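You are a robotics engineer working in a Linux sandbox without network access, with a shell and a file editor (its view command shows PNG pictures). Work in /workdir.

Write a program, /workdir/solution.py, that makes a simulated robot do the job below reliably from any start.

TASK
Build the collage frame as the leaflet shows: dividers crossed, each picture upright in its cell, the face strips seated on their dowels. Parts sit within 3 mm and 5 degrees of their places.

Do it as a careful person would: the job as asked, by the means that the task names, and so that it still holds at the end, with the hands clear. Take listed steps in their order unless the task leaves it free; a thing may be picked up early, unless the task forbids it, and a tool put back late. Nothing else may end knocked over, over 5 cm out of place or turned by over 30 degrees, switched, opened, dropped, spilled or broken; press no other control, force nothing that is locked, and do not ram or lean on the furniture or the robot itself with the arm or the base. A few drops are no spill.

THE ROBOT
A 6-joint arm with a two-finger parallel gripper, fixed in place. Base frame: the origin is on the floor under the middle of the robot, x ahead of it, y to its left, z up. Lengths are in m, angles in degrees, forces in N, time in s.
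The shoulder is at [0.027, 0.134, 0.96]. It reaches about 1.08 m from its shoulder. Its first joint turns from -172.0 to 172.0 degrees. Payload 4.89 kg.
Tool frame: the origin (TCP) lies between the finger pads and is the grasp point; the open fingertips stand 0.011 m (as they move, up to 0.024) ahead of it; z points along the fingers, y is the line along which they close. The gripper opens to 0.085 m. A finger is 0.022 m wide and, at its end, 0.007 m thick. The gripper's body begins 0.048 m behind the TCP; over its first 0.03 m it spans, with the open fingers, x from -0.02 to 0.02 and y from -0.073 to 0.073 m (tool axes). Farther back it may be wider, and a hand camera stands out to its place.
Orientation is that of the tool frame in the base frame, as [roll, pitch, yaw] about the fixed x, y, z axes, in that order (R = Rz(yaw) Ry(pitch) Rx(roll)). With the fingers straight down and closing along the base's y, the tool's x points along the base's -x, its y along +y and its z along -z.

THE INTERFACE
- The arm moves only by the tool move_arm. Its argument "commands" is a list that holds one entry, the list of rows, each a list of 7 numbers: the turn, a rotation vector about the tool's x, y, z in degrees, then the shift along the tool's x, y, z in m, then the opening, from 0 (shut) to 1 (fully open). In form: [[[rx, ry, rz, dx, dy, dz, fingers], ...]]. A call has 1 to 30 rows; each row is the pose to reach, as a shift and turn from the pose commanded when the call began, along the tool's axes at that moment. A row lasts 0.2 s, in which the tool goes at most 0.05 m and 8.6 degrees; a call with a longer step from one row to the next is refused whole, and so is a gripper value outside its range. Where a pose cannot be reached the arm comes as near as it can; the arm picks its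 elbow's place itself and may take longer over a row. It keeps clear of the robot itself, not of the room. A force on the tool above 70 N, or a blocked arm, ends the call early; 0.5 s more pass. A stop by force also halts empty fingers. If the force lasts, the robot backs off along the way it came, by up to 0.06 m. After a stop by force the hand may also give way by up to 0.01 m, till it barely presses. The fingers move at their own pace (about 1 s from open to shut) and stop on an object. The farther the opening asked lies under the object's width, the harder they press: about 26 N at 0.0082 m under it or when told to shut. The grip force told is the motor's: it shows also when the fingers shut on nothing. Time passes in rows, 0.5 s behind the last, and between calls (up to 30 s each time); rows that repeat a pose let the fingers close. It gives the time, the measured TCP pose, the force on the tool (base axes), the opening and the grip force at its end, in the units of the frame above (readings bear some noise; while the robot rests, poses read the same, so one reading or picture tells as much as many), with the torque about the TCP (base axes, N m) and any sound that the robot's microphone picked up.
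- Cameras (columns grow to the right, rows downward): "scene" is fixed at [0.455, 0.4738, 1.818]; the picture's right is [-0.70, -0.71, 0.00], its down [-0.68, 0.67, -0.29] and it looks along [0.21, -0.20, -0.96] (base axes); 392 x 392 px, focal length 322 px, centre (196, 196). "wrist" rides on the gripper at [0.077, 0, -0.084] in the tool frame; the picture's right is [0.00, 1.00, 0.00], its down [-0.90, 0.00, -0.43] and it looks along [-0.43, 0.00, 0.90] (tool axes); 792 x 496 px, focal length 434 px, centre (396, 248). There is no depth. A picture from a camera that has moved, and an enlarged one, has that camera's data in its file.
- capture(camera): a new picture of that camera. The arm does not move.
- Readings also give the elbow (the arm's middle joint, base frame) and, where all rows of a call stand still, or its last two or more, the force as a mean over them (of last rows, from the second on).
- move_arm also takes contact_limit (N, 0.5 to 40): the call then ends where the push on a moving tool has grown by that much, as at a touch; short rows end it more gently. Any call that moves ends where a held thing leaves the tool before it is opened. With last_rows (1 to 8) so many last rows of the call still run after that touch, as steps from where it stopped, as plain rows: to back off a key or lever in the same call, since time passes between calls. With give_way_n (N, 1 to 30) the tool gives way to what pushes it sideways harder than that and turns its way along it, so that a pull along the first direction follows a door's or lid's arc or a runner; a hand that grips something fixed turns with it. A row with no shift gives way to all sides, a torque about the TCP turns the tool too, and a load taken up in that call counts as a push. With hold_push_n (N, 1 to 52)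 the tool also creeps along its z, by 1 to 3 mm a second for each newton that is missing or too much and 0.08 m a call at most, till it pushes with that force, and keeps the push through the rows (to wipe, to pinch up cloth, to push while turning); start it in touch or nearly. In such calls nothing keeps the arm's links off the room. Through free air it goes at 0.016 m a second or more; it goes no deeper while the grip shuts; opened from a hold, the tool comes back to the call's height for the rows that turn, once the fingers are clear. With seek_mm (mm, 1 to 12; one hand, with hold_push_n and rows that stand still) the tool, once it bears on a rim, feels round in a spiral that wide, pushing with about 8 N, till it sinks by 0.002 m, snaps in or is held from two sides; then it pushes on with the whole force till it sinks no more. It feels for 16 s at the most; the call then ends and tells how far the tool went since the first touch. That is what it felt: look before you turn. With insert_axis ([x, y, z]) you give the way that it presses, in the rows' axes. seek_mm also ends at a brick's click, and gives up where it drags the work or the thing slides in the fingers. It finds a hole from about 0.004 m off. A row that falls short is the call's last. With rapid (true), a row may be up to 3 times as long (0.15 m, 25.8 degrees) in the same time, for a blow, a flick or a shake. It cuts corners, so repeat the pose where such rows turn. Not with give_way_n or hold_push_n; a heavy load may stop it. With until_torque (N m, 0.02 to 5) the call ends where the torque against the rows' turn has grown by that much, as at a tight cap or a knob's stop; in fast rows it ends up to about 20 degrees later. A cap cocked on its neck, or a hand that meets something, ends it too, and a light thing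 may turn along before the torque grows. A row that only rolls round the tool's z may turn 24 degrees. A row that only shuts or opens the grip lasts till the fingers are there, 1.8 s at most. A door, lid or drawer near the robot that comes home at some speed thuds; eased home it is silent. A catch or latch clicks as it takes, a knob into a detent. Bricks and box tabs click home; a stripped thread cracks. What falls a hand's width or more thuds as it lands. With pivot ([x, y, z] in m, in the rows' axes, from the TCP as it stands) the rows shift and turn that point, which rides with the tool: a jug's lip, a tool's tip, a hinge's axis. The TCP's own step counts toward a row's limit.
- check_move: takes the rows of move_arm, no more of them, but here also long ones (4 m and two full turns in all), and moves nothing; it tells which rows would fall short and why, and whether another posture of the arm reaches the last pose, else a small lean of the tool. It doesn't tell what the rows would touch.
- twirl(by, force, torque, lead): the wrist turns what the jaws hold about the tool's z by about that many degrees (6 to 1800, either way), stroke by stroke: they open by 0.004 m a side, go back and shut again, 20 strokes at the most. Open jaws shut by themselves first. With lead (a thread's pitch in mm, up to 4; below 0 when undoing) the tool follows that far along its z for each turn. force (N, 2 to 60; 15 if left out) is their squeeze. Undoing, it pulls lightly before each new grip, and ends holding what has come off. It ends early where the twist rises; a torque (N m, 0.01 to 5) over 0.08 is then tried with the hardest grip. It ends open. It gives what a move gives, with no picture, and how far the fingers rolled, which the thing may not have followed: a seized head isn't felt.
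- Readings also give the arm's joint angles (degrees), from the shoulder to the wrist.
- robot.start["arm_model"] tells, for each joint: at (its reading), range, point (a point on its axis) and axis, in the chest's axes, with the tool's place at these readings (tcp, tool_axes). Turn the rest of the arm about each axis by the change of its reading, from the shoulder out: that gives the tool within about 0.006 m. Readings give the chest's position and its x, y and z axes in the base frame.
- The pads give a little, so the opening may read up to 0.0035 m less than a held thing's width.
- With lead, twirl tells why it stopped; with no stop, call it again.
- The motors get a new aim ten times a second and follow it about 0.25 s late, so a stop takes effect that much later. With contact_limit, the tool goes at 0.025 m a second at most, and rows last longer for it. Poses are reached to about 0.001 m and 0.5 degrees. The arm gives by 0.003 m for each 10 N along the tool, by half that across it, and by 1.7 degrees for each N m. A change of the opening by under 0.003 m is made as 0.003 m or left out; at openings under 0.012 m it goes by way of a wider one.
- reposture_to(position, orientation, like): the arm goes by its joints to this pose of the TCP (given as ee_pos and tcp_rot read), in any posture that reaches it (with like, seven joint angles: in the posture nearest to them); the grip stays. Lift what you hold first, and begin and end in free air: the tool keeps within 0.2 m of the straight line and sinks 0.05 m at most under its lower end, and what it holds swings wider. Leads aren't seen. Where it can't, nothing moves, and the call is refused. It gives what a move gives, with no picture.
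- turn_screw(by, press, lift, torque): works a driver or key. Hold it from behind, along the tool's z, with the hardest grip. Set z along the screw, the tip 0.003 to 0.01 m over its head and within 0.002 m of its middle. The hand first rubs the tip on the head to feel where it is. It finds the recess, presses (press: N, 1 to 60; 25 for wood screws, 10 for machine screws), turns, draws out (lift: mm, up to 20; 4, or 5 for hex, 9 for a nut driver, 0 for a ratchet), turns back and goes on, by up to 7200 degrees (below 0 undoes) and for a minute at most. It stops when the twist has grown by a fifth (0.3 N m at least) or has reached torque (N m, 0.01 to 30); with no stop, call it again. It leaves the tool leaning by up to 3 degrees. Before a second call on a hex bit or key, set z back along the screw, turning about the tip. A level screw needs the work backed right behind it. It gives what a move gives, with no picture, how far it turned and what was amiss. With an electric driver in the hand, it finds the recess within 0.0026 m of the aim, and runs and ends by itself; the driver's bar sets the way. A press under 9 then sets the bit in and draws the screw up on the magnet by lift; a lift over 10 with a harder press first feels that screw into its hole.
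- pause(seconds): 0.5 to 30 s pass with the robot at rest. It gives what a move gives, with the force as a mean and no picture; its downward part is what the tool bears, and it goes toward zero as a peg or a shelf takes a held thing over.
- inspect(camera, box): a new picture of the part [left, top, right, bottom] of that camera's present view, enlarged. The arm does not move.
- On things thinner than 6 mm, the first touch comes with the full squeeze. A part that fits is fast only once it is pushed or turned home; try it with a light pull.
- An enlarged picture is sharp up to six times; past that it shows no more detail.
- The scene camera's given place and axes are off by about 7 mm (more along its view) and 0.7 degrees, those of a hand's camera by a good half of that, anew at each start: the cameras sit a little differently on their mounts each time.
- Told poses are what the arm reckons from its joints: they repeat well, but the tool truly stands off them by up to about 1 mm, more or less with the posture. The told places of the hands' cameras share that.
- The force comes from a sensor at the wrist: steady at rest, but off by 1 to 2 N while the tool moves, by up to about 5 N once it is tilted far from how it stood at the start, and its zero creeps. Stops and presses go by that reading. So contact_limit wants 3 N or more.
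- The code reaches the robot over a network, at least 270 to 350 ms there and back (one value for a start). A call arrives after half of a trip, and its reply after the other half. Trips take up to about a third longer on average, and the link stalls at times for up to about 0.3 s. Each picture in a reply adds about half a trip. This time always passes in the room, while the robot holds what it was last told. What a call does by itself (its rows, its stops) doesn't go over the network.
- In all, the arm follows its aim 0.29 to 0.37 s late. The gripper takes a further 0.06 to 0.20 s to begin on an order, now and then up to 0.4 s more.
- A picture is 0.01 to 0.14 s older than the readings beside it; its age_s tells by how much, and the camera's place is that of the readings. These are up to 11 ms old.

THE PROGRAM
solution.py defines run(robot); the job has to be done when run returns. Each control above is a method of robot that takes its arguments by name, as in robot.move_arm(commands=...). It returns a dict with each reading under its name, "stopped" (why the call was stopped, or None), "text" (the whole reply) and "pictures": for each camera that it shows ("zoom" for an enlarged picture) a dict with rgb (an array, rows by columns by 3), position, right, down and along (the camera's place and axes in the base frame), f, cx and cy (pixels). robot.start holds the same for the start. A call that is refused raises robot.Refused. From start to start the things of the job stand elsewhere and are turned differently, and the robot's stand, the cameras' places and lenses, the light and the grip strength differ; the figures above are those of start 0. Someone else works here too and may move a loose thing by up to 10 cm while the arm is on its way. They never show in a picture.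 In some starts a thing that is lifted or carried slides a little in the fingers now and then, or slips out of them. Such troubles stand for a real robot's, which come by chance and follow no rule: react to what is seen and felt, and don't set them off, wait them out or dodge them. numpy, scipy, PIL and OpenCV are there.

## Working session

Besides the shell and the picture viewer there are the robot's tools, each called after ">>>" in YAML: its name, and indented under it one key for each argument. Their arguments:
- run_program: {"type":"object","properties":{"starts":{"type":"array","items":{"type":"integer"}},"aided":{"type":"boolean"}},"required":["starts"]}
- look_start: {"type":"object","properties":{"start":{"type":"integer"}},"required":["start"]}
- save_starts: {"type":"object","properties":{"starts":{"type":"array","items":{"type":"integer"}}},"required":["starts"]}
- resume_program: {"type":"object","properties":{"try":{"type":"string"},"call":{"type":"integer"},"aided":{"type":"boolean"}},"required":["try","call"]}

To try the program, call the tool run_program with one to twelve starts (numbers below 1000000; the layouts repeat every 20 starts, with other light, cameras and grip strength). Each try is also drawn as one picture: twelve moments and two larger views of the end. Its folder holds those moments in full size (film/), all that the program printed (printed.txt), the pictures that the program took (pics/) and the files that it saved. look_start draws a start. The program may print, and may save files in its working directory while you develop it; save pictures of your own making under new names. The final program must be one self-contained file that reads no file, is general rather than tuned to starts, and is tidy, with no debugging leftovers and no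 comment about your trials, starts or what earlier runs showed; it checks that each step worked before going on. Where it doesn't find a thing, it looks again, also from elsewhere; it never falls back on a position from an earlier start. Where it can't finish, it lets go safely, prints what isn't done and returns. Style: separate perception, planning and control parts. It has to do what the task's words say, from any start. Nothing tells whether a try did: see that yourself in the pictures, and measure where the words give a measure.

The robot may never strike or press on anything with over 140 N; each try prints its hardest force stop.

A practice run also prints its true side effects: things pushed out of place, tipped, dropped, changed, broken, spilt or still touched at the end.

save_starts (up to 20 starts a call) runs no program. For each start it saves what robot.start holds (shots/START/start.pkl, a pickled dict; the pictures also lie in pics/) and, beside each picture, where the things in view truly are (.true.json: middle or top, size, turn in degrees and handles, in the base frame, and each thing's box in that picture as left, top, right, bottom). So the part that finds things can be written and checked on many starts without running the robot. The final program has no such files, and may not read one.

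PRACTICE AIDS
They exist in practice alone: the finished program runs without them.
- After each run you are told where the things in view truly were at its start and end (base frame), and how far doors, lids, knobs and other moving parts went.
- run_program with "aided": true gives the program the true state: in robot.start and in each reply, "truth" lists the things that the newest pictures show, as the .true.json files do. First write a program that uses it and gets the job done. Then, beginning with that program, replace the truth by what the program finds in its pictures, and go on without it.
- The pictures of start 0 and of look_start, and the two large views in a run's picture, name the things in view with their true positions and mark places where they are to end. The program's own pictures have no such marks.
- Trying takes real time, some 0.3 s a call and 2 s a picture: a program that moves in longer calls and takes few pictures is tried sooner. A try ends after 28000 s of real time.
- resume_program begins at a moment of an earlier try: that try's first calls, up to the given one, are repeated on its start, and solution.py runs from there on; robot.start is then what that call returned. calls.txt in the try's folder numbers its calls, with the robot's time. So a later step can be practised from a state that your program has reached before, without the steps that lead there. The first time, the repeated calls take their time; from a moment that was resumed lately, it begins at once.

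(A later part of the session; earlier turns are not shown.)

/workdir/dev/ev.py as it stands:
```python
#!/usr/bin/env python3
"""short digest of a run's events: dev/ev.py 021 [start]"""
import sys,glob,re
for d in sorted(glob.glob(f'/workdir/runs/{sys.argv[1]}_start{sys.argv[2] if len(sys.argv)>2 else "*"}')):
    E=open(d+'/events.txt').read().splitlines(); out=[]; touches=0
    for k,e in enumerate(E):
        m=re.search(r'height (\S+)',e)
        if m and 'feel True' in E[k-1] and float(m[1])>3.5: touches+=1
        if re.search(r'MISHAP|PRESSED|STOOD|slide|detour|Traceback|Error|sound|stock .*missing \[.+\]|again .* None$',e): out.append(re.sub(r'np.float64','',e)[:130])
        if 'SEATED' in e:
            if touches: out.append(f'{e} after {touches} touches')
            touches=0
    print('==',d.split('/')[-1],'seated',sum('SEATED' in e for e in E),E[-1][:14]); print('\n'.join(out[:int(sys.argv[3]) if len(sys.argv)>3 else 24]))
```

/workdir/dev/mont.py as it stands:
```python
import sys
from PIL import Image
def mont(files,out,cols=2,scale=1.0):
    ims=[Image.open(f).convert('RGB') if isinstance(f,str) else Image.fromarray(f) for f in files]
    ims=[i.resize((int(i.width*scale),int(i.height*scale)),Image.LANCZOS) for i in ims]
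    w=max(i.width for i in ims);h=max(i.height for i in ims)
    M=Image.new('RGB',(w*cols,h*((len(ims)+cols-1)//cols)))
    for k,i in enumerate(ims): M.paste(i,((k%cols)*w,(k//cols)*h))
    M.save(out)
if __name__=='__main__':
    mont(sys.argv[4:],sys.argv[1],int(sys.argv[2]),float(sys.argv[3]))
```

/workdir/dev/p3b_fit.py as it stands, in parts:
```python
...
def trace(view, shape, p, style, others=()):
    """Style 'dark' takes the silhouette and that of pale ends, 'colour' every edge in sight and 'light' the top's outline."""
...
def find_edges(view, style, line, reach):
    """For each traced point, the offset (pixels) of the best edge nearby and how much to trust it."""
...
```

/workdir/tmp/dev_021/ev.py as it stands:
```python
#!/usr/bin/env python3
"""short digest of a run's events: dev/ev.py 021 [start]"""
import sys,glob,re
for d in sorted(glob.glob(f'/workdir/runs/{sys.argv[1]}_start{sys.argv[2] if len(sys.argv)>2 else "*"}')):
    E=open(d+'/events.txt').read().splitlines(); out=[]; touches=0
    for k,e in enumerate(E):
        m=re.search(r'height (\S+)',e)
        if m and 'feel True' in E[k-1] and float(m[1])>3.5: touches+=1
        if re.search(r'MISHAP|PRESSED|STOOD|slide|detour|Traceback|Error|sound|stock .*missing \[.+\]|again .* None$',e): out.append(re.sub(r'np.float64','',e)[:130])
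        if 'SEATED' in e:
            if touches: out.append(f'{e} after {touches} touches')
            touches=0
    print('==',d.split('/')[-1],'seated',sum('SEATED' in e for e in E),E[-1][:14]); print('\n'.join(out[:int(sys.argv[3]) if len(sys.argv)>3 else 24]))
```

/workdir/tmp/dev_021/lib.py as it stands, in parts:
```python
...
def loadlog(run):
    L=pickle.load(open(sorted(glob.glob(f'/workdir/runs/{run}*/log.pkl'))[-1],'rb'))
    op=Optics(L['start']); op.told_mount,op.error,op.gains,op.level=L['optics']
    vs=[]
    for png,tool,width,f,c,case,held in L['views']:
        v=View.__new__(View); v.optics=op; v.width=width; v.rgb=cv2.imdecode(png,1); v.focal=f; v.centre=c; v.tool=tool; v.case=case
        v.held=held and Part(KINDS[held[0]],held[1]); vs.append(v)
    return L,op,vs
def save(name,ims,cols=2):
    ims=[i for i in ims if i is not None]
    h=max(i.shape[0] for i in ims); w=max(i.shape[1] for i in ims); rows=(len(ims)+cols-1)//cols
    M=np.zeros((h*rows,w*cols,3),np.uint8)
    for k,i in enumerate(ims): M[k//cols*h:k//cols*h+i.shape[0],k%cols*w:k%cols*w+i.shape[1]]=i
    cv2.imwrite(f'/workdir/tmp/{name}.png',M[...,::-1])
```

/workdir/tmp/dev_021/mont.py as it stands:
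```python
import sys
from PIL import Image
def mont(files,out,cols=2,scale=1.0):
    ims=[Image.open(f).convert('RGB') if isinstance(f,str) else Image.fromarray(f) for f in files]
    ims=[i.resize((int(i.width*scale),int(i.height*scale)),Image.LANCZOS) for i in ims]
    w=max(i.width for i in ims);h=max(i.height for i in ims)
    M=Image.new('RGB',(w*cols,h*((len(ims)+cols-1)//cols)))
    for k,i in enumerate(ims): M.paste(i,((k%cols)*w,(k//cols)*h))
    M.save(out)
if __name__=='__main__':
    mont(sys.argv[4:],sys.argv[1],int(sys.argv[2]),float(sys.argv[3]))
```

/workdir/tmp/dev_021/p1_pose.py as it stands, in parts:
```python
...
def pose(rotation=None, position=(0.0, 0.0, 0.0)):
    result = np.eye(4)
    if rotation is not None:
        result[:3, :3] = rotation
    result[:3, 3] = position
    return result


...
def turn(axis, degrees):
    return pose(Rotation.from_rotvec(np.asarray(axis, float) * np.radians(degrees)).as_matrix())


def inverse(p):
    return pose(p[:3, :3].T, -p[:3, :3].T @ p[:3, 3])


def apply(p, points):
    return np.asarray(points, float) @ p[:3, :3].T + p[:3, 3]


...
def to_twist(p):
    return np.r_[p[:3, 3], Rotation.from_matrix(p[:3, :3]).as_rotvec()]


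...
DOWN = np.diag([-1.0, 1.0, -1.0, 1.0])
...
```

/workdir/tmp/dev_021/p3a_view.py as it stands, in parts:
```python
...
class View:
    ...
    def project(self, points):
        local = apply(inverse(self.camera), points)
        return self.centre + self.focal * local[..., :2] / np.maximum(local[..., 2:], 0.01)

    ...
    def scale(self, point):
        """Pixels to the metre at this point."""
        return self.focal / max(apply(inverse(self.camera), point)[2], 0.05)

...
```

```bash
cd /workdir; cat > tmp/t_yaw2.py <<'EOF'
exec(open('/workdir/dev/lib.py').read())
ims=[]
for run,n in (('026_start38',27),('026_start38',44),('026_start33',None),('026_start20',None)):
    L,op,vs=loadlog(run)
    if n is None: n=[k for k,v in enumerate(vs) if v.held][1]
    v=vs[n]; h=v.held; hp=h.pose.copy()
    d=hp[:3,0]*np.sign(hp[0,0]); yaw=np.degrees(np.arctan2(d[1],d[0])); hp=turn(Z,-yaw)@hp; hp[1,3]=0
    p=v.tool@hp
    print(run,n,'eye in tool',apply(inverse(v.tool),v.eye).round(4),'hold',to_twist(hp@inverse(DOWN)).round(4))
    line=trace(v,h.kind.shape,p,'dark'); off,w=find_edges(v,'dark',line,3)
    T=apply(hp,line.local)*1e3
    for side in (-1,1):
        s=(np.sign(T[:,1])==side)&(np.abs(line.normals[:,0])>.9)
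        o=np.argsort(T[s,0]); print(side,'z',np.unique(T[s,2].round()),' '.join(f'{x:.0f}:{f*n_:+.2f}' for x,f,n_ in zip(T[s,0][o],(off[s]/v.scale(p[:3,3])*1e3)[o],line.normals[s,0][o])))
    c=int(v.project(apply(p,[0,0,0]))[0]); c=int(line.pixels[:,0].mean())
    ims.append(cv2.resize(np.ascontiguousarray(v.rgb[40:340,c-22:c+22]),None,fx=6,fy=3,interpolation=cv2.INTER_NEAREST))
save('a',ims,4)
EOF
python3 tmp/t_yaw2.py
```

```text
026_start38 27 eye in tool [ 0.0735  0.005  -0.0854] hold [-0.024   0.      0.0203  0.0001 -0.      0.    ]
-1 z [13. 20.] 17:-0.08 20:-0.12 21:+0.49 23:-0.12 24:+0.46 26:-0.07 27:+0.45 29:-0.07 30:+0.53 32:-0.10 33:+0.54 35:-0.08 35:+0.52 38:-0.05 38:+0.54 41:-0.11 41:+0.55 44:-0.07 44:+0.54 47:-0.03 47:+0.60 50:-0.10 50:+0.53 53:-0.06 53:+0.57 56:-0.11 56:+0.57 59:-0.08 59:+0.56 62:-0.02 62:+0.64 65:-0.12 65:+0.58 68:-0.05 68:+0.63
1 z [20. 27.] 14:+0.05 17:+0.03 18:+0.28 20:-0.02 21:+0.26 23:-0.02 24:+0.21 26:+0.04 27:+0.23 29:+0.05 30:+0.28 32:+0.01 33:+0.29 35:-0.02 35:+0.25 38:+0.04 38:+0.24 41:+0.04 41:+0.28 44:+0.11 44:+0.32 47:+0.16 47:+0.28 50:+0.14 50:+0.39 53:+0.18 53:+0.44 56:+0.21 56:+0.44 59:+0.23 59:+0.41 62:+0.14 62:+0.42 65:+0.02 65:+0.30 68:+0.33 68:+0.56
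026_start38 44 eye in tool [ 0.0735  0.005  -0.0854] hold [-0.025   0.      0.0224  0.      0.0001 -3.1416]
-1 z [15. 22.] 16:-0.16 19:-0.15 20:+0.38 22:-0.18 23:+0.40 25:-0.19 26:+0.40 28:-0.15 29:+0.39 31:-0.13 31:+0.43 34:-0.19 34:+0.43 37:-0.15 37:+0.40 40:-0.16 40:+0.45 43:-0.20 43:+0.40 46:-0.16 46:+0.45 49:-0.22 49:+0.47 52:-0.21 52:+0.39 55:-0.19 55:+0.46 58:-0.27 58:+0.37 61:-0.20 61:+0.42 64:-0.33 64:+0.36 67:-0.23 67:+0.43
1 z [22. 29.] 13:+0.05 16:-0.01 17:+0.26 19:+0.03 20:+0.20 22:+0.00 23:+0.26 25:+0.05 26:+0.24 28:+0.03 29:+0.30 31:+0.03 31:+0.26 34:+0.03 34:+0.25 37:-0.00 37:+0.23 40:-0.03 40:+0.24 43:-0.04 43:+0.22 46:+0.03 46:+0.19 49:+0.05 49:+0.32 52:+0.07 52:+0.33 55:+0.12 55:+0.34 58:+0.02 58:+0.31 61:-0.07 61:+0.21 64:-0.04 64:+0.21 67:+0.18 67:+0.40
026_start33 26 eye in tool [ 0.0816  0.004  -0.0913] hold [-0.0253  0.      0.0215  0.0001  0.     -0.    ]
-1 z [14. 16. 18. 20. 21. 23. 25. 27.] 16:-0.39 19:-0.38 22:-0.35 22:+0.08 25:-0.39 25:+0.10 28:-0.43 28:+0.07 31:-0.39 31:+0.01 34:-0.38 34:+0.07 37:-0.34 37:+0.09 40:-0.37 40:+0.16 43:-0.41 43:+0.08 46:-0.42 46:+0.07 49:-0.37 49:+0.12 52:-0.36 52:+0.19 54:-0.41 55:+0.10 57:-0.39 58:+0.09 60:-0.37 60:+0.14 63:-0.37 63:+0.17 66:-0.44 66:+0.11 69:+0.24 69:+0.19 69:+0.16 69:+0.12 69:+0.14 69:+0.21
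1 z [21. 28.] 13:-0.29 16:-0.28 17:-0.14 19:-0.26 19:-0.12 22:-0.27 22:-0.10 25:-0.26 25:-0.10 28:-0.23 28:-0.09 31:-0.26 31:-0.07 34:-0.29 34:-0.12 37:-0.22 37:-0.14 40:-0.16 40:-0.06 43:-0.10 43:-0.01 46:-0.06 46:+0.05 49:-0.10 49:+0.05 52:-0.10 52:+0.00 54:-0.15 55:+0.04 57:-0.16 58:-0.03 60:-0.23 60:-0.04 63:-0.32 63:-0.05 66:-0.16 66:+0.00
026_start20 26 eye in tool [ 0.0709  0.0015 -0.0779] hold [-0.0244  0.      0.022   0.     -0.      3.1416]
-1 z [15. 22.] 17:+0.50 20:+0.46 20:+0.80 23:+0.43 23:+0.77 26:+0.46 26:+0.74 29:+0.47 29:+0.78 32:+0.50 32:+0.78 35:+0.50 35:+0.82 38:+0.49 38:+0.79 41:+0.51 41:+0.84 43:+0.50 44:+0.82 46:+0.45 47:+0.78 49:+0.43 50:+0.77 52:+0.42 53:+0.79 55:+0.45 55:+0.80 58:+0.44 58:+0.82 61:+0.47 61:+0.81 64:+0.47 64:+0.80 67:+0.40 67:+0.78
1 z [15. 22.] 17:+0.56 20:+0.57 20:+0.51 23:+0.57 23:+0.52 26:+0.59 26:+0.52 29:+0.57 29:+0.54 32:+0.61 32:+0.52 35:+0.64 35:+0.57 38:+0.63 38:+0.59 41:+0.62 41:+0.58 43:+0.64 44:+0.58 46:+0.60 47:+0.58 49:+0.62 50:+0.55 52:+0.60 53:+0.56 55:+0.59 55:+0.54 58:+0.59 58:+0.55 61:+0.66 61:+0.62 64:+0.67 64:+0.62 67:+0.64 67:+0.60
```

View /workdir/tmp/a.png

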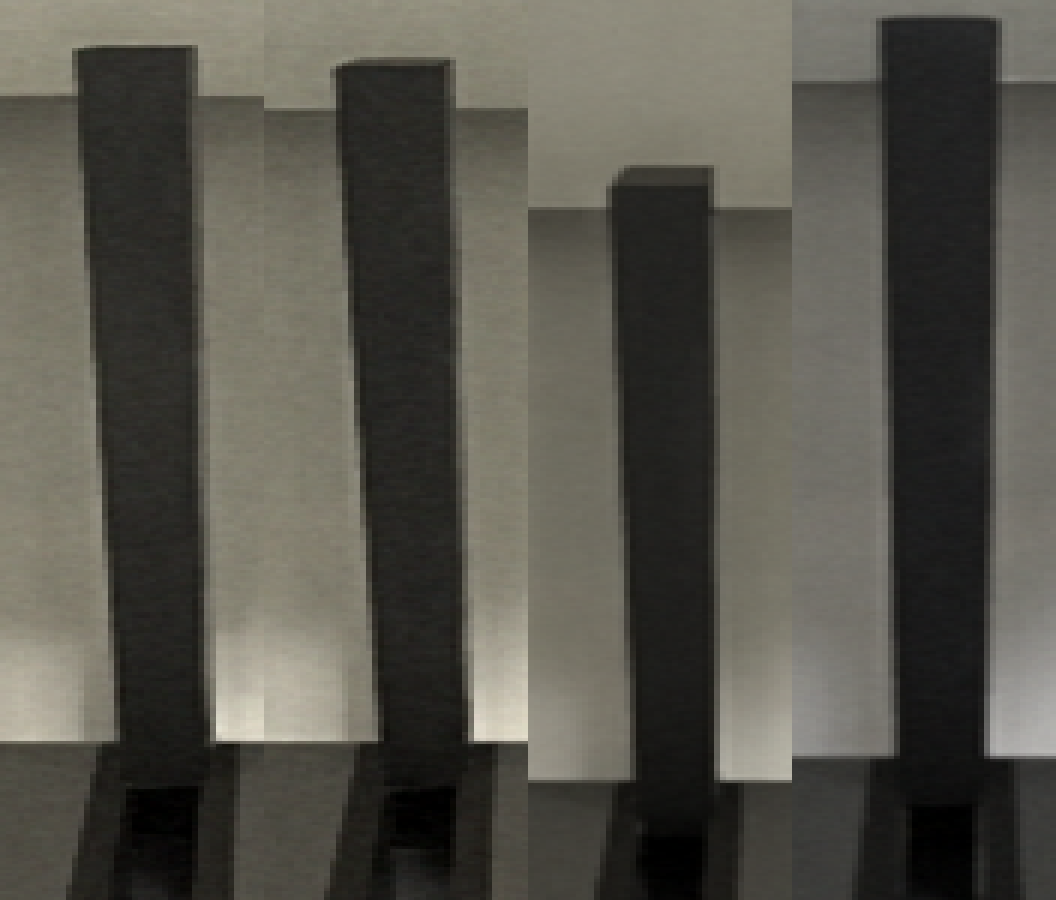

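```bash
cd /workdir
sed -n 200,207p runs/026_start38/calls.txt | cut -c1-260; sed -n 136,200p runs/026_start38/events.txt | grep -v "picture\|case v" | cut -c1-170; cat > tmp/t38.py <<'EOF'
exec(open('/workdir/dev/lib.py').read())
L,op,vs=loadlog('026_start38')
save('a',[cv2.resize(vs[k].rgb,None,fx=.8,fy=.8) for k in (49,54,62,63,70,71)],2)
EOF
python3 tmp/t38.py
```

```text
200 455.4 s move_arm
201 458.6 s move_arm
202 458.9 s capture
203 462.4 s move_arm
204 464.1 s move_arm
205 465.8 s move_arm
206 467.8 s move_arm
207 469.1 s move_arm
[275 620s]   feel False [-0.1, -0.1, -0.4] [0.3, -0.5, 1.4]
[278 624s]  upswing [-80.0, -250.0, 190.0, -88.2, -20.86, 20.92] -1.0
[284 648s] MISHAP found no room to put the long divider down
[285 652s] MISHAP found no room to put the long divider down
[287 664s]   feel True [-0.1, 0.2, 49.8] [-0.1, -1.0, 2.0]
[299 689s] stock 16 missing []
[304 700s]  again long divider [76, 77] None
[312 715s] stock 15 missing ['long divider']
[342 771s] stock 16 missing []
[346 785s]  again long divider [97, 98] ('long divider', 0.68, [-20.15, 484.04, -13.69, 33.7, 0.31, -0.11], 'TRUE none')
[346 785s] PICK long divider cost 1.0 open 16 [-40.5, 0.0, 21.48, 0.0, 0.0, 0.0]
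[349 793s]   lying v99 q0.84 [-0.01, 0.08, -0.0, -0.21, 0.0, 0.03]
[350 797s]   feel False [0.4, -0.1, -0.2] [-0.4, -2.2, -1.6]
[351 799s]   close False 0.0
[351 799s] MISHAP the fingers did not close on the long divider
[363 820s]  again long face strip [101, 102, 103, 100] ('long face strip', 1.01, [75.06, 447.73, -3.06, 0.88, -32.68, -149.06], 'TRUE d[-0.2, -2.5, -4.8] dyaw -0.1 tilt 2
[363 820s]  again long divider [102, 101, 103, 100] None
[363 820s] stock 16 missing []
[368 834s]  again long divider [104, 105] None
[376 849s]  again long face strip [106, 109, 108, 107] ('long face strip', 1.16, [-0.28, 187.88, 0.23, 2.67, -0.22, -0.06], 'TRUE d[-0.4, -0.3, -4.8] dyaw 0.1 tilt 0/2.7'
[376 849s]  again short face strip [108, 106, 107, 109] ('short face strip', 1.05, [-0.3, 255.77, 0.17, 4.35, -0.41, -0.22], 'TRUE d[-0.3, -0.2, -4.7] dyaw 0.2 tilt 0/4.4
[376 849s]  again short face strip [108, 106, 107, 109] ('short face strip', 0.99, [0.02, 323.24, 1.03, 2.24, 0.14, -0.1], 'TRUE none')
[376 849s] stock 16 missing []
[380 865s]  again long divider [110, 111] None
[388 879s]  again long face strip [113, 115, 114, 112] ('long face strip', 1.03, [75.6, 446.6, -4.15, 0.88, -32.38, -149.13], 'TRUE d[-0.4, -2.3, -4.4] dyaw -0.1 tilt 23/
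[388 879s] stock 16 missing []
[392 890s]  again long divider [116, 117] None
[400 906s]  again long face strip [118, 120, 121, 119] ('long face strip', 1.17, [-0.54, 188.16, 0.38, 3.92, -0.43, -0.22], 'TRUE d[-0.1, -0.3, -4.7] dyaw 0.1 tilt 0/3.9'
[400 906s]  again short face strip [120, 118, 119, 121] ('short face strip', 1.07, [-0.06, 256.24, -0.12, 2.62, -0.43, -0.39], 'TRUE d[-0.4, -0.4, -4.1] dyaw 0.2 tilt 0/2
[400 906s]  again short face strip [120, 118, 119, 121] ('short face strip', 0.99, [0.14, 323.7, 1.03, 1.57, -0.06, -0.31], 'TRUE none')
[400 906s] stock 16 missing []
[404 916s]  again long divider [122, 123] None
[412 932s] stock 16 missing []
[417 948s]  again long divider [128, 129] None
[425 966s]  again long face strip [132, 130, 131, 133] ('long face strip', 0.98, [74.95, 446.86, -4.89, -0.79, -26.27, -150.12], 'TRUE d[-1.0, -2.2, -3.5] dyaw -0.1 tilt 
[425 966s]  again short face strip [130, 133, 131] ('short face strip', 1.16, [0.12, 323.19, -0.4, 0.69, -0.07, 0.01], 'TRUE none')
[425 966s] stock 16 missing []
[425 966s] MISHAP no long divider was found
[437 990s]  again short face strip [137, 134, 135] ('short face strip', 1.08, [-0.09, 255.52, 0.13, 1.39, -0.23, 0.13], 'TRUE d[-0.6, 0.1, -4.6] dyaw -0.1 tilt 0/1.4')
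[437 990s]  again long face strip [136, 137, 135, 134] ('long face strip', 1.04, [74.65, 446.74, -4.0, 0.11, -30.05, -149.4], 'TRUE d[-0.4, -2.1, -4.5] dyaw -0.1 tilt 23/
[437 990s]  again short face strip [134, 137, 135, 136] ('short face strip', 1.06, [0.05, 323.78, 0.43, 0.62, 0.24, -0.06], 'TRUE none')
[437 990s] stock 16 missing []
[442 998s]  again long divider [138, 139] None
[450 1014s] stock 16 missing []
[455 1029s]  again long divider [144, 145] None
[463 1048s]  again long face strip [148, 146, 147, 149] ('long face strip', 0.97, [75.92, 446.72, -5.78, -1.05, -25.57, -150.22], 'TRUE d[-0.8, -2.6, -3.0] dyaw -0.2 tilt
[463 1048s]  again short face strip [146, 149, 147] ('short face strip', 1.16, [0.34, 322.92, -0.63, -0.19, -0.77, 0.09], 'TRUE none')
[463 1048s] stock 16 missing []
```

View /workdir/tmp/a.png

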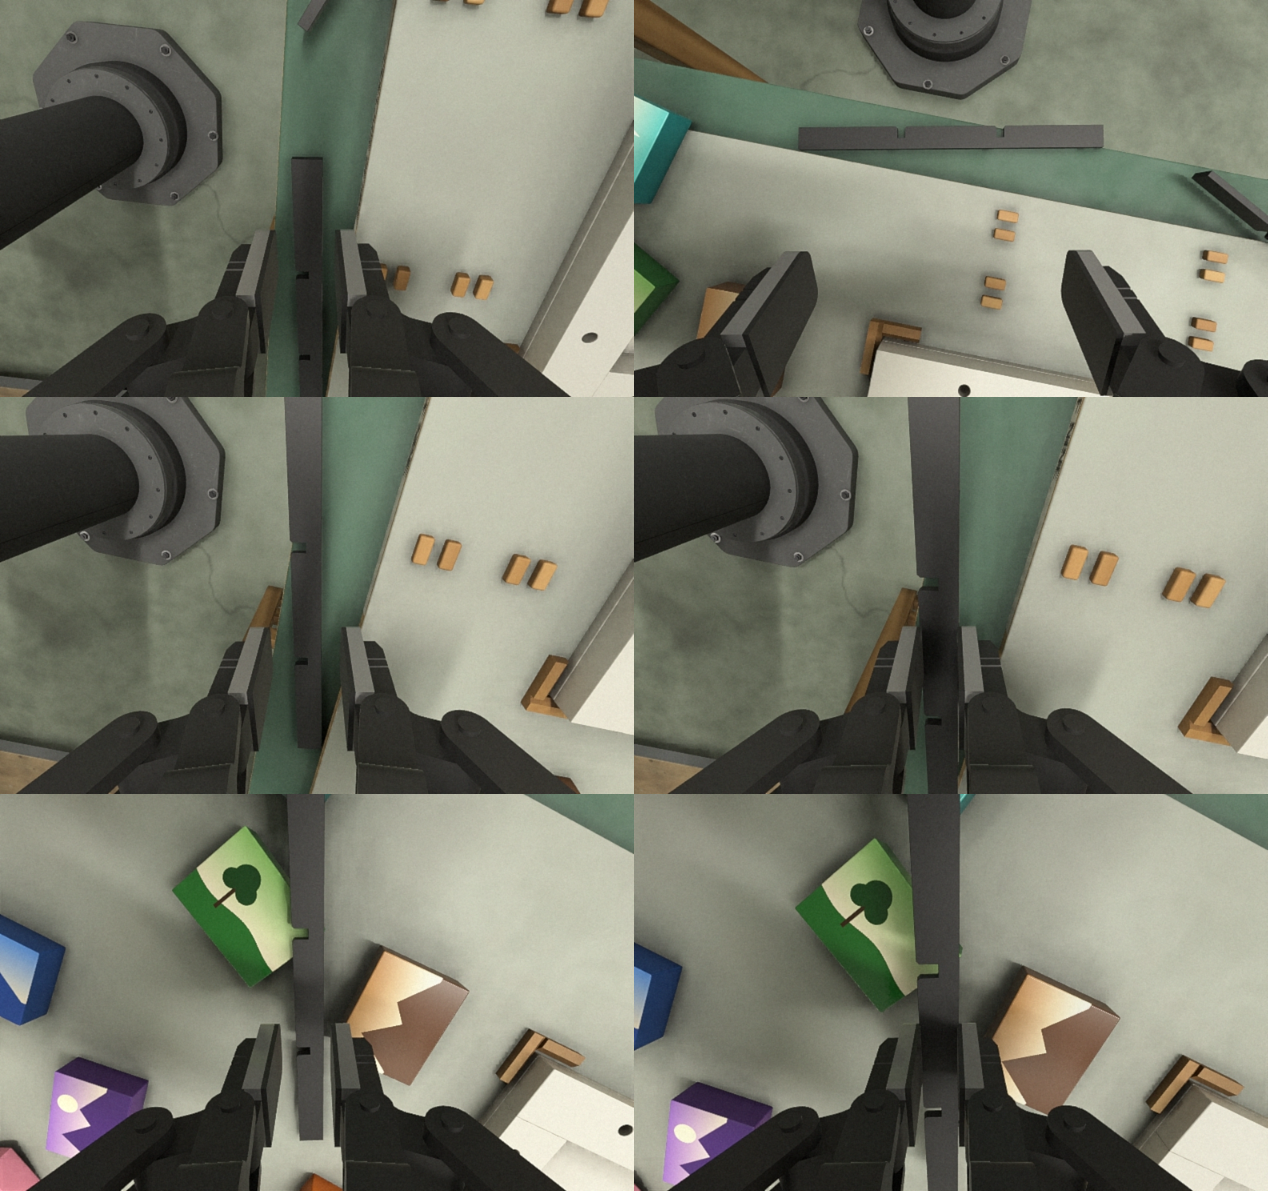

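```bash
cd /workdir; grep -n "again long divider\|PICK long div\|STOOD\|PUT\|close \|upswing" runs/026_start38/events.txt | sed -n '18,50p' | cut -c1-190; cat > tmp/t38.py <<'EOF'
exec(open('/workdir/dev/lib.py').read())
L,op,vs=loadlog('026_start38')
save('a',[cv2.resize(vs[k].rgb,None,fx=.65,fy=.65) for k in (72,73,74,75,76,77,97,98,183)],3)
EOF
python3 tmp/t38.py
```

```text
133:[270 607s]  again long divider [68, 69] ('long divider', 0.9, [-80.77, -239.5, -4.99, 82.37, 25.34, 14.02], 'TRUE d[-1.3, 0.3, 0.2] dyaw -0.3 tilt 84/85.9')
134:[270 607s] PICK long divider cost 5.4 open 18 [0.0, 24.17, 0.0, -90.0, -0.0, -0.0]
137:[278 624s]  upswing [-80.0, -250.0, 190.0, -88.2, -20.86, 20.92] -1.0
148:[304 700s]  again long divider [76, 77] None
153:[346 785s]  again long divider [97, 98] ('long divider', 0.68, [-20.15, 484.04, -13.69, 33.7, 0.31, -0.11], 'TRUE none')
154:[346 785s] PICK long divider cost 1.0 open 16 [-40.5, 0.0, 21.48, 0.0, 0.0, 0.0]
157:[351 799s]   close False 0.0
158:[351 799s] MISHAP the fingers did not close on the long divider
161:[363 820s]  again long divider [102, 101, 103, 100] None
163:[368 834s]  again long divider [104, 105] None
169:[380 865s]  again long divider [110, 111] None
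173:[392 890s]  again long divider [116, 117] None
179:[404 916s]  again long divider [122, 123] None
182:[417 948s]  again long divider [128, 129] None
193:[442 998s]  again long divider [138, 139] None
196:[455 1029s]  again long divider [144, 145] None
201:[467 1057s]  again long divider [150, 151] None
204:[479 1081s]  again long divider [156, 157] ('long divider', 0.79, [-77.7, -1.17, -11.12, -77.82, -78.23, 62.97], 'TRUE none')
210:[491 1104s]  again long divider [159, 158, 161, 160] None
212:[496 1120s]  again long divider [162, 163] None
217:[538 1201s]  again long divider [183, 184] None
224:[580 1286s]  again long divider [204, 205] ('long divider', 0.99, [-79.18, -250.71, 1.82, -8.68, 7.8, 27.39], 'TRUE d[-1.2, 0.9, 1.5] dyaw -0.0 tilt 11/11.6')
225:[580 1286s] PICK long divider cost 0.0 open 16 [-24.5, 0.0, 21.48, 0.0, 0.0, 0.0]
304:[710 1587s]  again long divider [222, 223] ('long divider', 0.94, [-24.79, -1.09, 6.84, -1.1, -1.07, 90.32], 'TRUE d[-0.5, -0.1, -0.1] dyaw -0.4 tilt 0/1.4')
305:[710 1587s] PICK long divider cost 0.0 open 16 [-24.5, 0.0, 21.48, 0.0, 0.0, 0.0]
```

View /workdir/tmp/a.png

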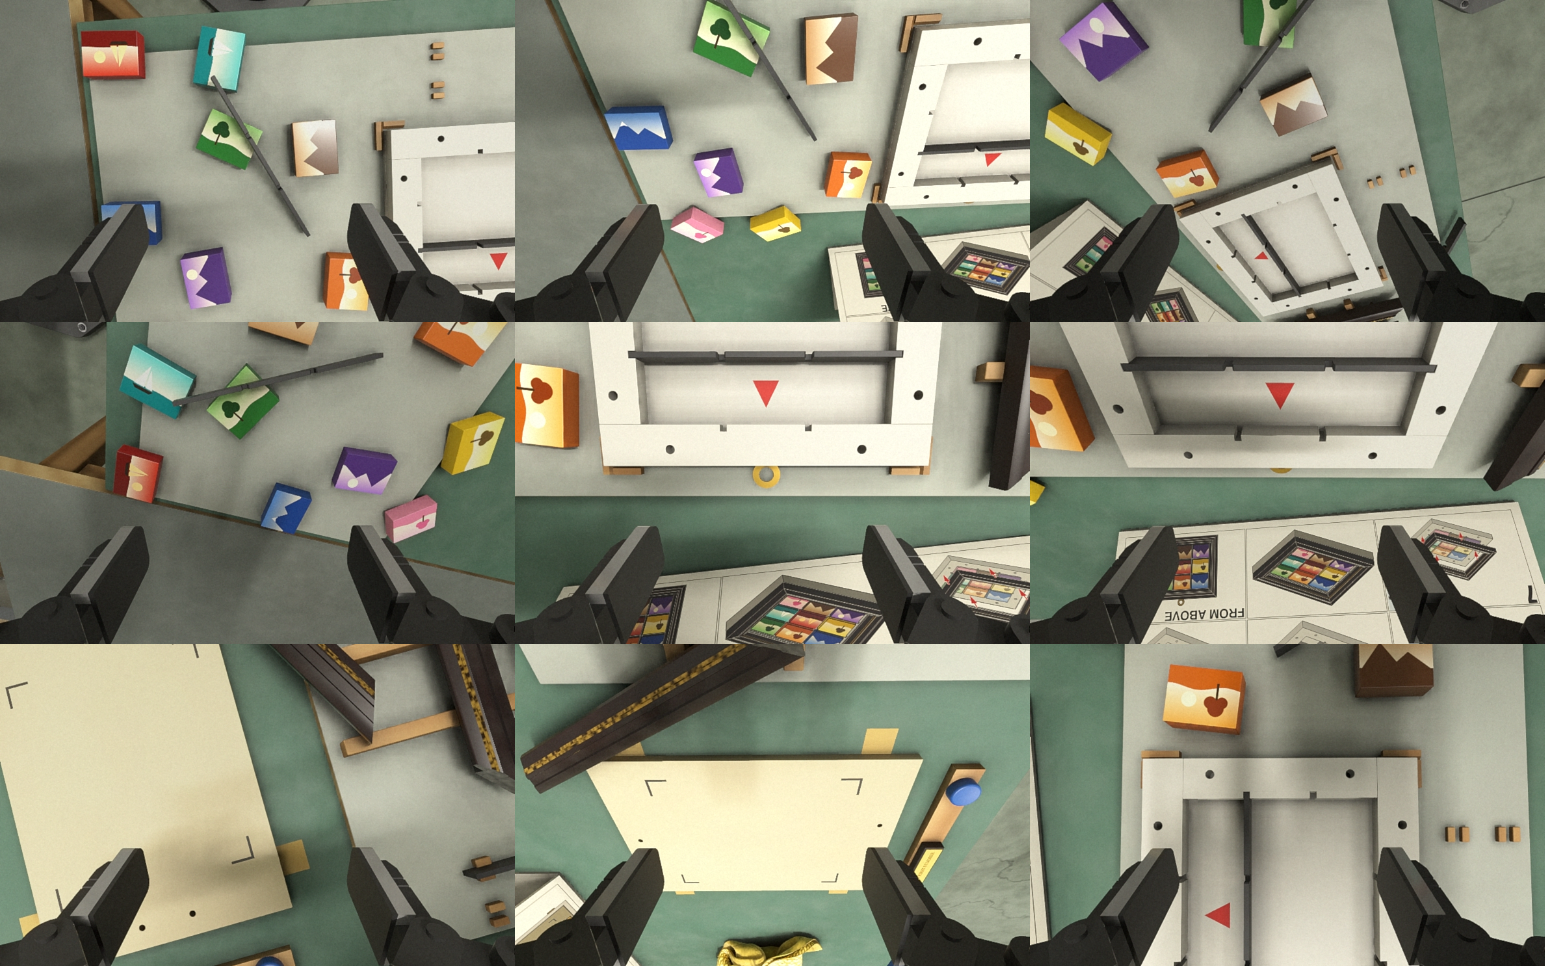

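```bash
cd /workdir; grep -B9 -A3 "no free way" runs/026_start39/events.txt | cut -c1-190; echo; grep -B7 -A9 "did not close" runs/026_start20/events.txt | cut -c1-190; echo;  grep -B3 "None$" runs/026_start20/events.txt | head -5 | cut -c1-190; python3 dev/ev.py 026 30 40
```

```text
[543 1218s]   case v157 [-0.16, 0.07, -0.02, -0.0, 0.01, -0.08]
[543 1218s]   seat v157 q0.64 [-0.59, -0.28, -0.18, 0.47, 0.04, 0.13] TRUE none
[543 1218s]   height -0.0
[543 1218s] SEATED short face strip
[548 1227s]  again short face strip [159, 160] ('short face strip', 0.74, [99.55, 262.28, -6.44, -1.04, 3.95, 5.34], 'TRUE d[1.2, 0.4, -3.0] dyaw -0.4 tilt 6/4.1')
[548 1227s] PICK short face strip cost 1.6 open 44 [12.69, 0.0, 20.06, 12.56, -0.0, -179.56]
[551 1235s]   lying v161 q0.58 [0.55, 0.62, 0.07, 0.03, -0.09, -0.36]
[552 1239s]   feel False [-0.3, -0.3, -0.2] [0.5, -0.4, 0.9]
[555 1243s]   held v162 q0.89 [0.99, -0.05, -1.65, 0.04, -0.76, 0.47] w30.1 at [100.83, 263.1, 20.46] TRUE d[-0.1, -0.4, -4.9] dyaw 0.3 tilt 6/4.9
[555 1243s] MISHAP found no free way for the arm
[558 1252s]   feel True [0.2, 0.2, 5.0] [0.6, -0.7, 1.0]
[560 1256s]  PUT [0.0, 260.0, 0.0, 0.0, 0.0, 0.0]
[572 1281s]   case v163 None

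[486 1090s]   height 0.3
[486 1090s] SEATED short face strip
[491 1101s]  again long face strip [138, 139] ('long face strip', 0.98, [13.85, 365.07, 0.47, 1.32, 0.2, 0.35], 'TRUE d[0.1, 0.1, -5.5] dyaw -0.4 tilt 0/1.3')
[491 1101s] PICK long face strip cost 4.5 open 44 [-106.0, 0.0, 20.29, 0.0, 0.0, 0.0]
[494 1108s]   lying v140 q0.77 [-0.07, 1.07, -0.01, -0.02, -0.03, -0.14]
[496 1113s]   feel False [-0.4, 0.5, -0.0] [0.5, -0.6, 0.6]
[497 1116s]   close False 0.016
[497 1116s] MISHAP the fingers did not close on the long face strip
[509 1139s]   case v141 [0.17, 1.0, -0.21, -0.02, 0.02, 0.06]
[509 1139s]  again short face strip [142, 144, 141, 143] None
[509 1139s]  again long face strip [142, 144, 143, 141] None
[509 1139s] stock 1 missing ['long face strip']
[514 1172s]  again short face strip [145, 146] ('short face strip', 1.12, [1.22, 252.34, 0.5, 1.3, -0.17, -33.08], 'TRUE d[0.7, -0.2, -5.2] dyaw -0.0 tilt 0/1.3')
[514 1172s] PICK short face strip cost 0.0 open 44 [16.0, 0.0, 20.29, 0.0, 0.0, 180.0]
[517 1179s]   lying v147 q0.77 [0.01, -0.11, -0.05, -0.0, -0.15, -0.12]
[518 1182s]   feel False [-0.2, -0.1, -0.3] [0.8, -1.3, 0.5]
[521 1187s]   held v148 q0.90 [0.1, 0.58, -0.44, -0.18, 0.08, 0.08] w30.1 at [1.04, 251.93, 25.41] TRUE d[0.9, 0.2, -5.1] dyaw 0.1 tilt 0/1.0

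[399 880s]   seat v112 q0.85 [0.49, -0.13, 0.65, 1.52, 0.15, 0.04] TRUE d[-0.0, -0.6, -0.3] dyaw -0.2 tilt 0/1.6
[399 880s]   height 1.3
[399 880s] SEATED pink picture
[404 891s]  again long face strip [114, 115] None
--
== 026_start30 seated 17 [708 1557s] SE
[45 77s] stock 16 missing ['pink picture']
[88 203s] SEATED long divider after 1 touches
[130 293s] MISHAP the part slipped out of the fingers
[142 315s] stock 14 missing ['pink picture']
[177 397s] SEATED short divider after 1 touches
[476 1002s] MISHAP the part slipped out of the fingers
[499 1053s] MISHAP the part slipped out of the fingers
[600 1287s]  detour ((6.0), [-0.0, 284.0, 7.24, 0.0, 151.81, 96.71])
[607 1309s] MISHAP the part slipped out of the fingers
[624 1347s]  detour ((0.0), [-0.0, 284.0, 7.24, 0.0, 151.81, 96.71])
[640 1390s]  detour ((0.5), [0.0, 200.0, 5.12, 24.0, 0.0, 0.0])
[648 1415s] MISHAP the part slipped out of the fingers
[665 1453s]  detour ((2.4), [-0.0, 284.0, 7.24, 0.0, 151.81, 96.71])
[672 1476s] MISHAP the part slipped out of the fingers
```

```bash
cd /workdir; awk -F'[][ ]' '$2>=470 && $2<=690' runs/026_start30/events.txt | grep -v "case v\|stock\|height\|line_up\|seat v" | cut -c1-175 | head -70; cat runs/026_start30/printed.txt | tail -12 | cut -c1-200
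```

```text
[471 992s]   lying v139 q0.89 [0.27, 0.5, 0.04, -0.03, 0.05, -0.11]
[472 995s]   feel False [0.0, -0.4, -0.0] [-0.6, 0.4, -0.4]
[475 1000s]   held v140 q0.84 [0.07, 0.12, -0.37, -0.03, -0.12, -0.01] w30.0 at [0.48, 188.24, 24.87] TRUE d[-0.2, -0.6, -5.0] dyaw -0.0 tilt 0/0.3
[476 1002s]    stopped: stopped in row 6: the held thing left the tool; th [-0.4, 1.1, -0.4]
[476 1002s] MISHAP the part slipped out of the fingers
[488 1024s]  again short face strip [143, 142, 141, 144] ('short face strip', 0.99, [-0.22, 255.38, 0.7, 1.53, 0.2, 0.18], 'TRUE d[-0.1, 0.3, -5.6] dyaw -0.1 tilt 0/1.5')
[493 1039s]  again short face strip [145, 146] ('short face strip', 1.08, [-0.63, 323.89, 0.49, 0.58, 0.05, 0.13], 'TRUE none')
[493 1039s] PICK short face strip cost 0.0 open 44 [-16.0, 0.0, 20.29, 0.0, 0.0, 0.0]
[496 1046s]   lying v147 q0.89 [0.28, 0.07, 0.03, 0.0, -0.02, -0.11]
[497 1049s]   feel False [-0.3, -0.2, 0.4] [0.2, 1.4, 0.1]
[499 1053s]    stopped: stopped in row 5: the held thing left the tool; th [0.8, 0.7, 0.0]
[499 1053s] MISHAP the part slipped out of the fingers
[511 1075s]  again long face strip [148, 150, 149, 151] ('long face strip', 0.88, [-45.32, 436.18, -6.78, 1.42, -54.13, -158.72], 'TRUE d[0.8, -2.8, -3.2] dyaw 0.0 tilt 39/37.
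[511 1075s]  again short face strip [151, 148, 149, 150] ('short face strip', 1.05, [0.45, 255.38, 0.03, 0.09, -0.03, 0.02], 'TRUE d[-0.0, -0.1, -5.3] dyaw -0.0 tilt 0/0.1')
[516 1088s]  again short face strip [152, 153] ('short face strip', 1.08, [0.52, 255.46, 0.03, 0.87, 0.01, 0.16], 'TRUE d[-0.1, -0.2, -5.3] dyaw -0.2 tilt 0/0.8')
[516 1088s] PICK short face strip cost 0.0 open 44 [-16.0, 0.0, 20.29, 0.0, 0.0, 0.0]
[519 1095s]   lying v154 q0.89 [0.12, 0.28, 0.02, -0.02, -0.03, -0.11]
[520 1099s]   feel False [-0.1, -0.1, -0.4] [-0.2, 0.8, -0.7]
[523 1103s]   held v155 q0.82 [0.05, 0.13, -0.77, 0.02, -0.28, 0.01] w30.0 at [1.42, 255.33, 25.69] TRUE d[0.0, -0.1, -5.0] dyaw -0.1 tilt 0/1.0
[525 1108s]   held v156 q0.83 [0.12, -0.02, -0.2, 0.05, 0.14, -0.02] w30.0 at [-0.0, -138.32, 40.05] TRUE d[0.3, -0.4, -5.9] dyaw -0.1 tilt 1/0.1
[529 1122s]   feel False [0.3, 0.2, 1.0] [0.3, 1.1, 1.3]
[536 1136s] SEATED short face strip
[541 1145s]  again short face strip [159, 160] ('short face strip', 1.1, [0.37, 327.28, -0.58, 0.15, 0.16, -7.83], 'TRUE d[-0.3, -0.2, -4.9] dyaw -0.2 tilt 0/0.2')
[541 1145s] PICK short face strip cost 0.0 open 44 [16.0, 0.0, 20.29, 0.0, 0.0, 180.0]
[544 1152s]   lying v161 q0.90 [-0.31, 0.26, 0.09, 0.03, 0.01, 0.07]
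[546 1157s]   feel False [-0.2, 0.2, -0.2] [-0.2, 0.9, -0.5]
[549 1161s]   held v162 q0.76 [0.1, 0.19, -0.84, -0.01, 0.33, -0.06] w30.0 at [0.38, 327.52, 25.6] TRUE d[-0.3, -0.4, -6.1] dyaw -0.6 tilt 0/0.3
[551 1168s]   held v163 q0.77 [0.19, -0.0, 0.03, -0.02, 0.07, 0.02] w30.0 at [0.49, 138.01, 38.47] TRUE d[-0.5, -0.9, -5.9] dyaw -0.2 tilt 0/0.3
[557 1189s]   feel False [-0.1, 0.0, 1.2] [0.0, 0.3, 3.4]
[564 1202s] SEATED short face strip
[569 1211s]  again long face strip [166, 167] ('long face strip', 0.88, [-44.94, 437.06, -6.78, 1.27, -52.95, -159.25], 'TRUE d[0.5, -3.0, -3.0] dyaw 0.1 tilt 39/36.6')
[569 1211s] PICK long face strip cost 1.6 open 44 [37.31, 0.0, 20.06, 12.56, 0.0, 179.56]
[572 1219s]   lying v168 q0.69 [-0.12, 0.27, 0.11, 0.08, -0.08, -0.2]
[573 1222s]   feel False [-0.4, 0.3, 0.4] [-0.3, 0.7, 1.0]
[576 1227s]   held v169 q0.79 [0.08, 0.18, -1.12, 0.03, 0.21, -0.01] w30.0 at [-45.41, 437.39, 19.65] TRUE d[1.1, -3.3, -4.5] dyaw 0.5 tilt 38/36.5
[578 1232s]   held v170 q0.78 [-0.04, 0.02, -0.1, 0.03, -0.34, -0.06] w30.0 at [119.61, -0.51, 40.24] TRUE d[-0.8, -0.8, -5.4] dyaw -0.0 tilt 2/0.5
[588 1265s]   feel False [0.3, -0.3, 0.5] [0.0, 0.9, -0.3]
[595 1278s] SEATED long face strip
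[600 1287s]  again long face strip [173, 174] ('long face strip', 0.7, [14.77, 141.69, -10.53, 179.83, 2.82, -0.16], 'TRUE d[-0.1, -0.6, 3.7] dyaw 0.2 tilt 180/179.9')
[600 1287s]  detour (np.float64(6.0), [-0.0, 284.0, 7.24, 0.0, 151.81, 96.71])
[600 1287s] PICK long face strip cost 6.0 open 38 [96.0, -3.0, -27.22, 0.0, 180.0, 0.0]
[603 1298s]   lying v175 q0.72 [0.14, 0.41, -0.05, -0.06, -0.01, -0.1]
[604 1302s]   feel False [0.0, 0.4, -0.3] [0.0, 0.7, 0.1]
[607 1309s]    stopped: stopped in row 10: the held thing left the tool; t [-0.1, 0.9, -0.2]
[607 1309s] MISHAP the part slipped out of the fingers
[624 1347s]  again long face strip [180, 181] ('long face strip', 0.77, [-10.96, 251.52, 0.64, -178.23, 12.08, 0.13], 'TRUE d[-0.2, -0.4, 3.6] dyaw -0.3 tilt 180/178.6')
[624 1347s]  detour (np.float64(0.0), [-0.0, 284.0, 7.24, 0.0, 151.81, 96.71])
[624 1347s] PICK long face strip cost 0.0 open 38 [0.0, -3.0, -27.22, 0.0, 180.0, 0.0]
[627 1356s]   lying v182 q0.74 [0.26, -0.41, 0.03, -0.03, 0.13, 0.07]
[629 1360s]   feel False [-0.2, 0.0, 0.3] [-0.3, 0.0, 0.7]
[633 1375s]   feel False [0.5, 0.0, 0.9] [-2.1, 0.2, 2.1]
[635 1378s]  PUT [-0.0, 284.0, 7.24, 0.0, 151.81, 96.71]
[640 1390s]  again long face strip [183, 184] ('long face strip', 0.81, [1.74, 276.97, 6.62, -0.27, -129.98, -124.39], 'TRUE d[-0.9, -4.9, -0.4] dyaw 0.0 tilt 90/92.5')
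[640 1390s]  detour (np.float64(0.5), [0.0, 200.0, 5.12, 24.0, 0.0, 0.0])
[640 1390s] PICK long face strip cost 0.5 open 32 [-8.0, 19.48, 0.0, -90.0, -0.0, -0.0]
[643 1398s]   lying v185 q0.51 [0.59, -0.24, -0.39, -0.09, -0.02, -0.32]
[645 1403s]   feel False [0.4, 0.3, -0.4] [0.6, 0.4, -0.2]
[648 1415s]    stopped: stopped in row 30: the held thing left the tool; t [-0.8, 0.9, 1.1]
[648 1415s] MISHAP the part slipped out of the fingers
[665 1453s]  again long face strip [190, 191] ('long face strip', 0.75, [4.97, 144.79, -10.47, 177.94, -0.82, -0.12], 'TRUE d[-0.3, -0.7, 3.7] dyaw -0.5 tilt 180/177.9')
[665 1453s]  detour (np.float64(2.4), [-0.0, 284.0, 7.24, 0.0, 151.81, 96.71])
[665 1453s] PICK long face strip cost 2.4 open 29 [0.0, -3.0, -27.22, 0.0, 180.0, 0.0]
[668 1462s]   lying v192 q0.77 [0.02, 0.27, -0.05, -0.04, 0.01, 0.08]
[669 1465s]   feel False [0.2, -0.0, -0.4] [-0.1, 0.9, 0.1]
[672 1476s]    stopped: stopped in row 28: the held thing left the tool; t [-0.6, -0.3, -1.2]
[672 1476s] MISHAP the part slipped out of the fingers
[689 1514s]  again long face strip [197, 198] ('long face strip', 0.94, [5.67, 244.35, 0.79, -0.33, 2.3, -166.43], 'TRUE d[0.2, -0.1, -5.4] dyaw -0.6 tilt 0/1.6')
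[689 1514s] PICK long face strip cost 0.0 open 44 [34.0, 0.0, 20.29, 0.0, 0.0, 180.0]
short divider: the part slipped out of the fingers
long face strip: the part slipped out of the fingers
short face strip: the part slipped out of the fingers
long face strip: the part slipped out of the fingers
long face strip: the part slipped out of the fingers
long face strip: the part slipped out of the fingers
The frame is built.
filled 17 mishaps 6 real 1608
```

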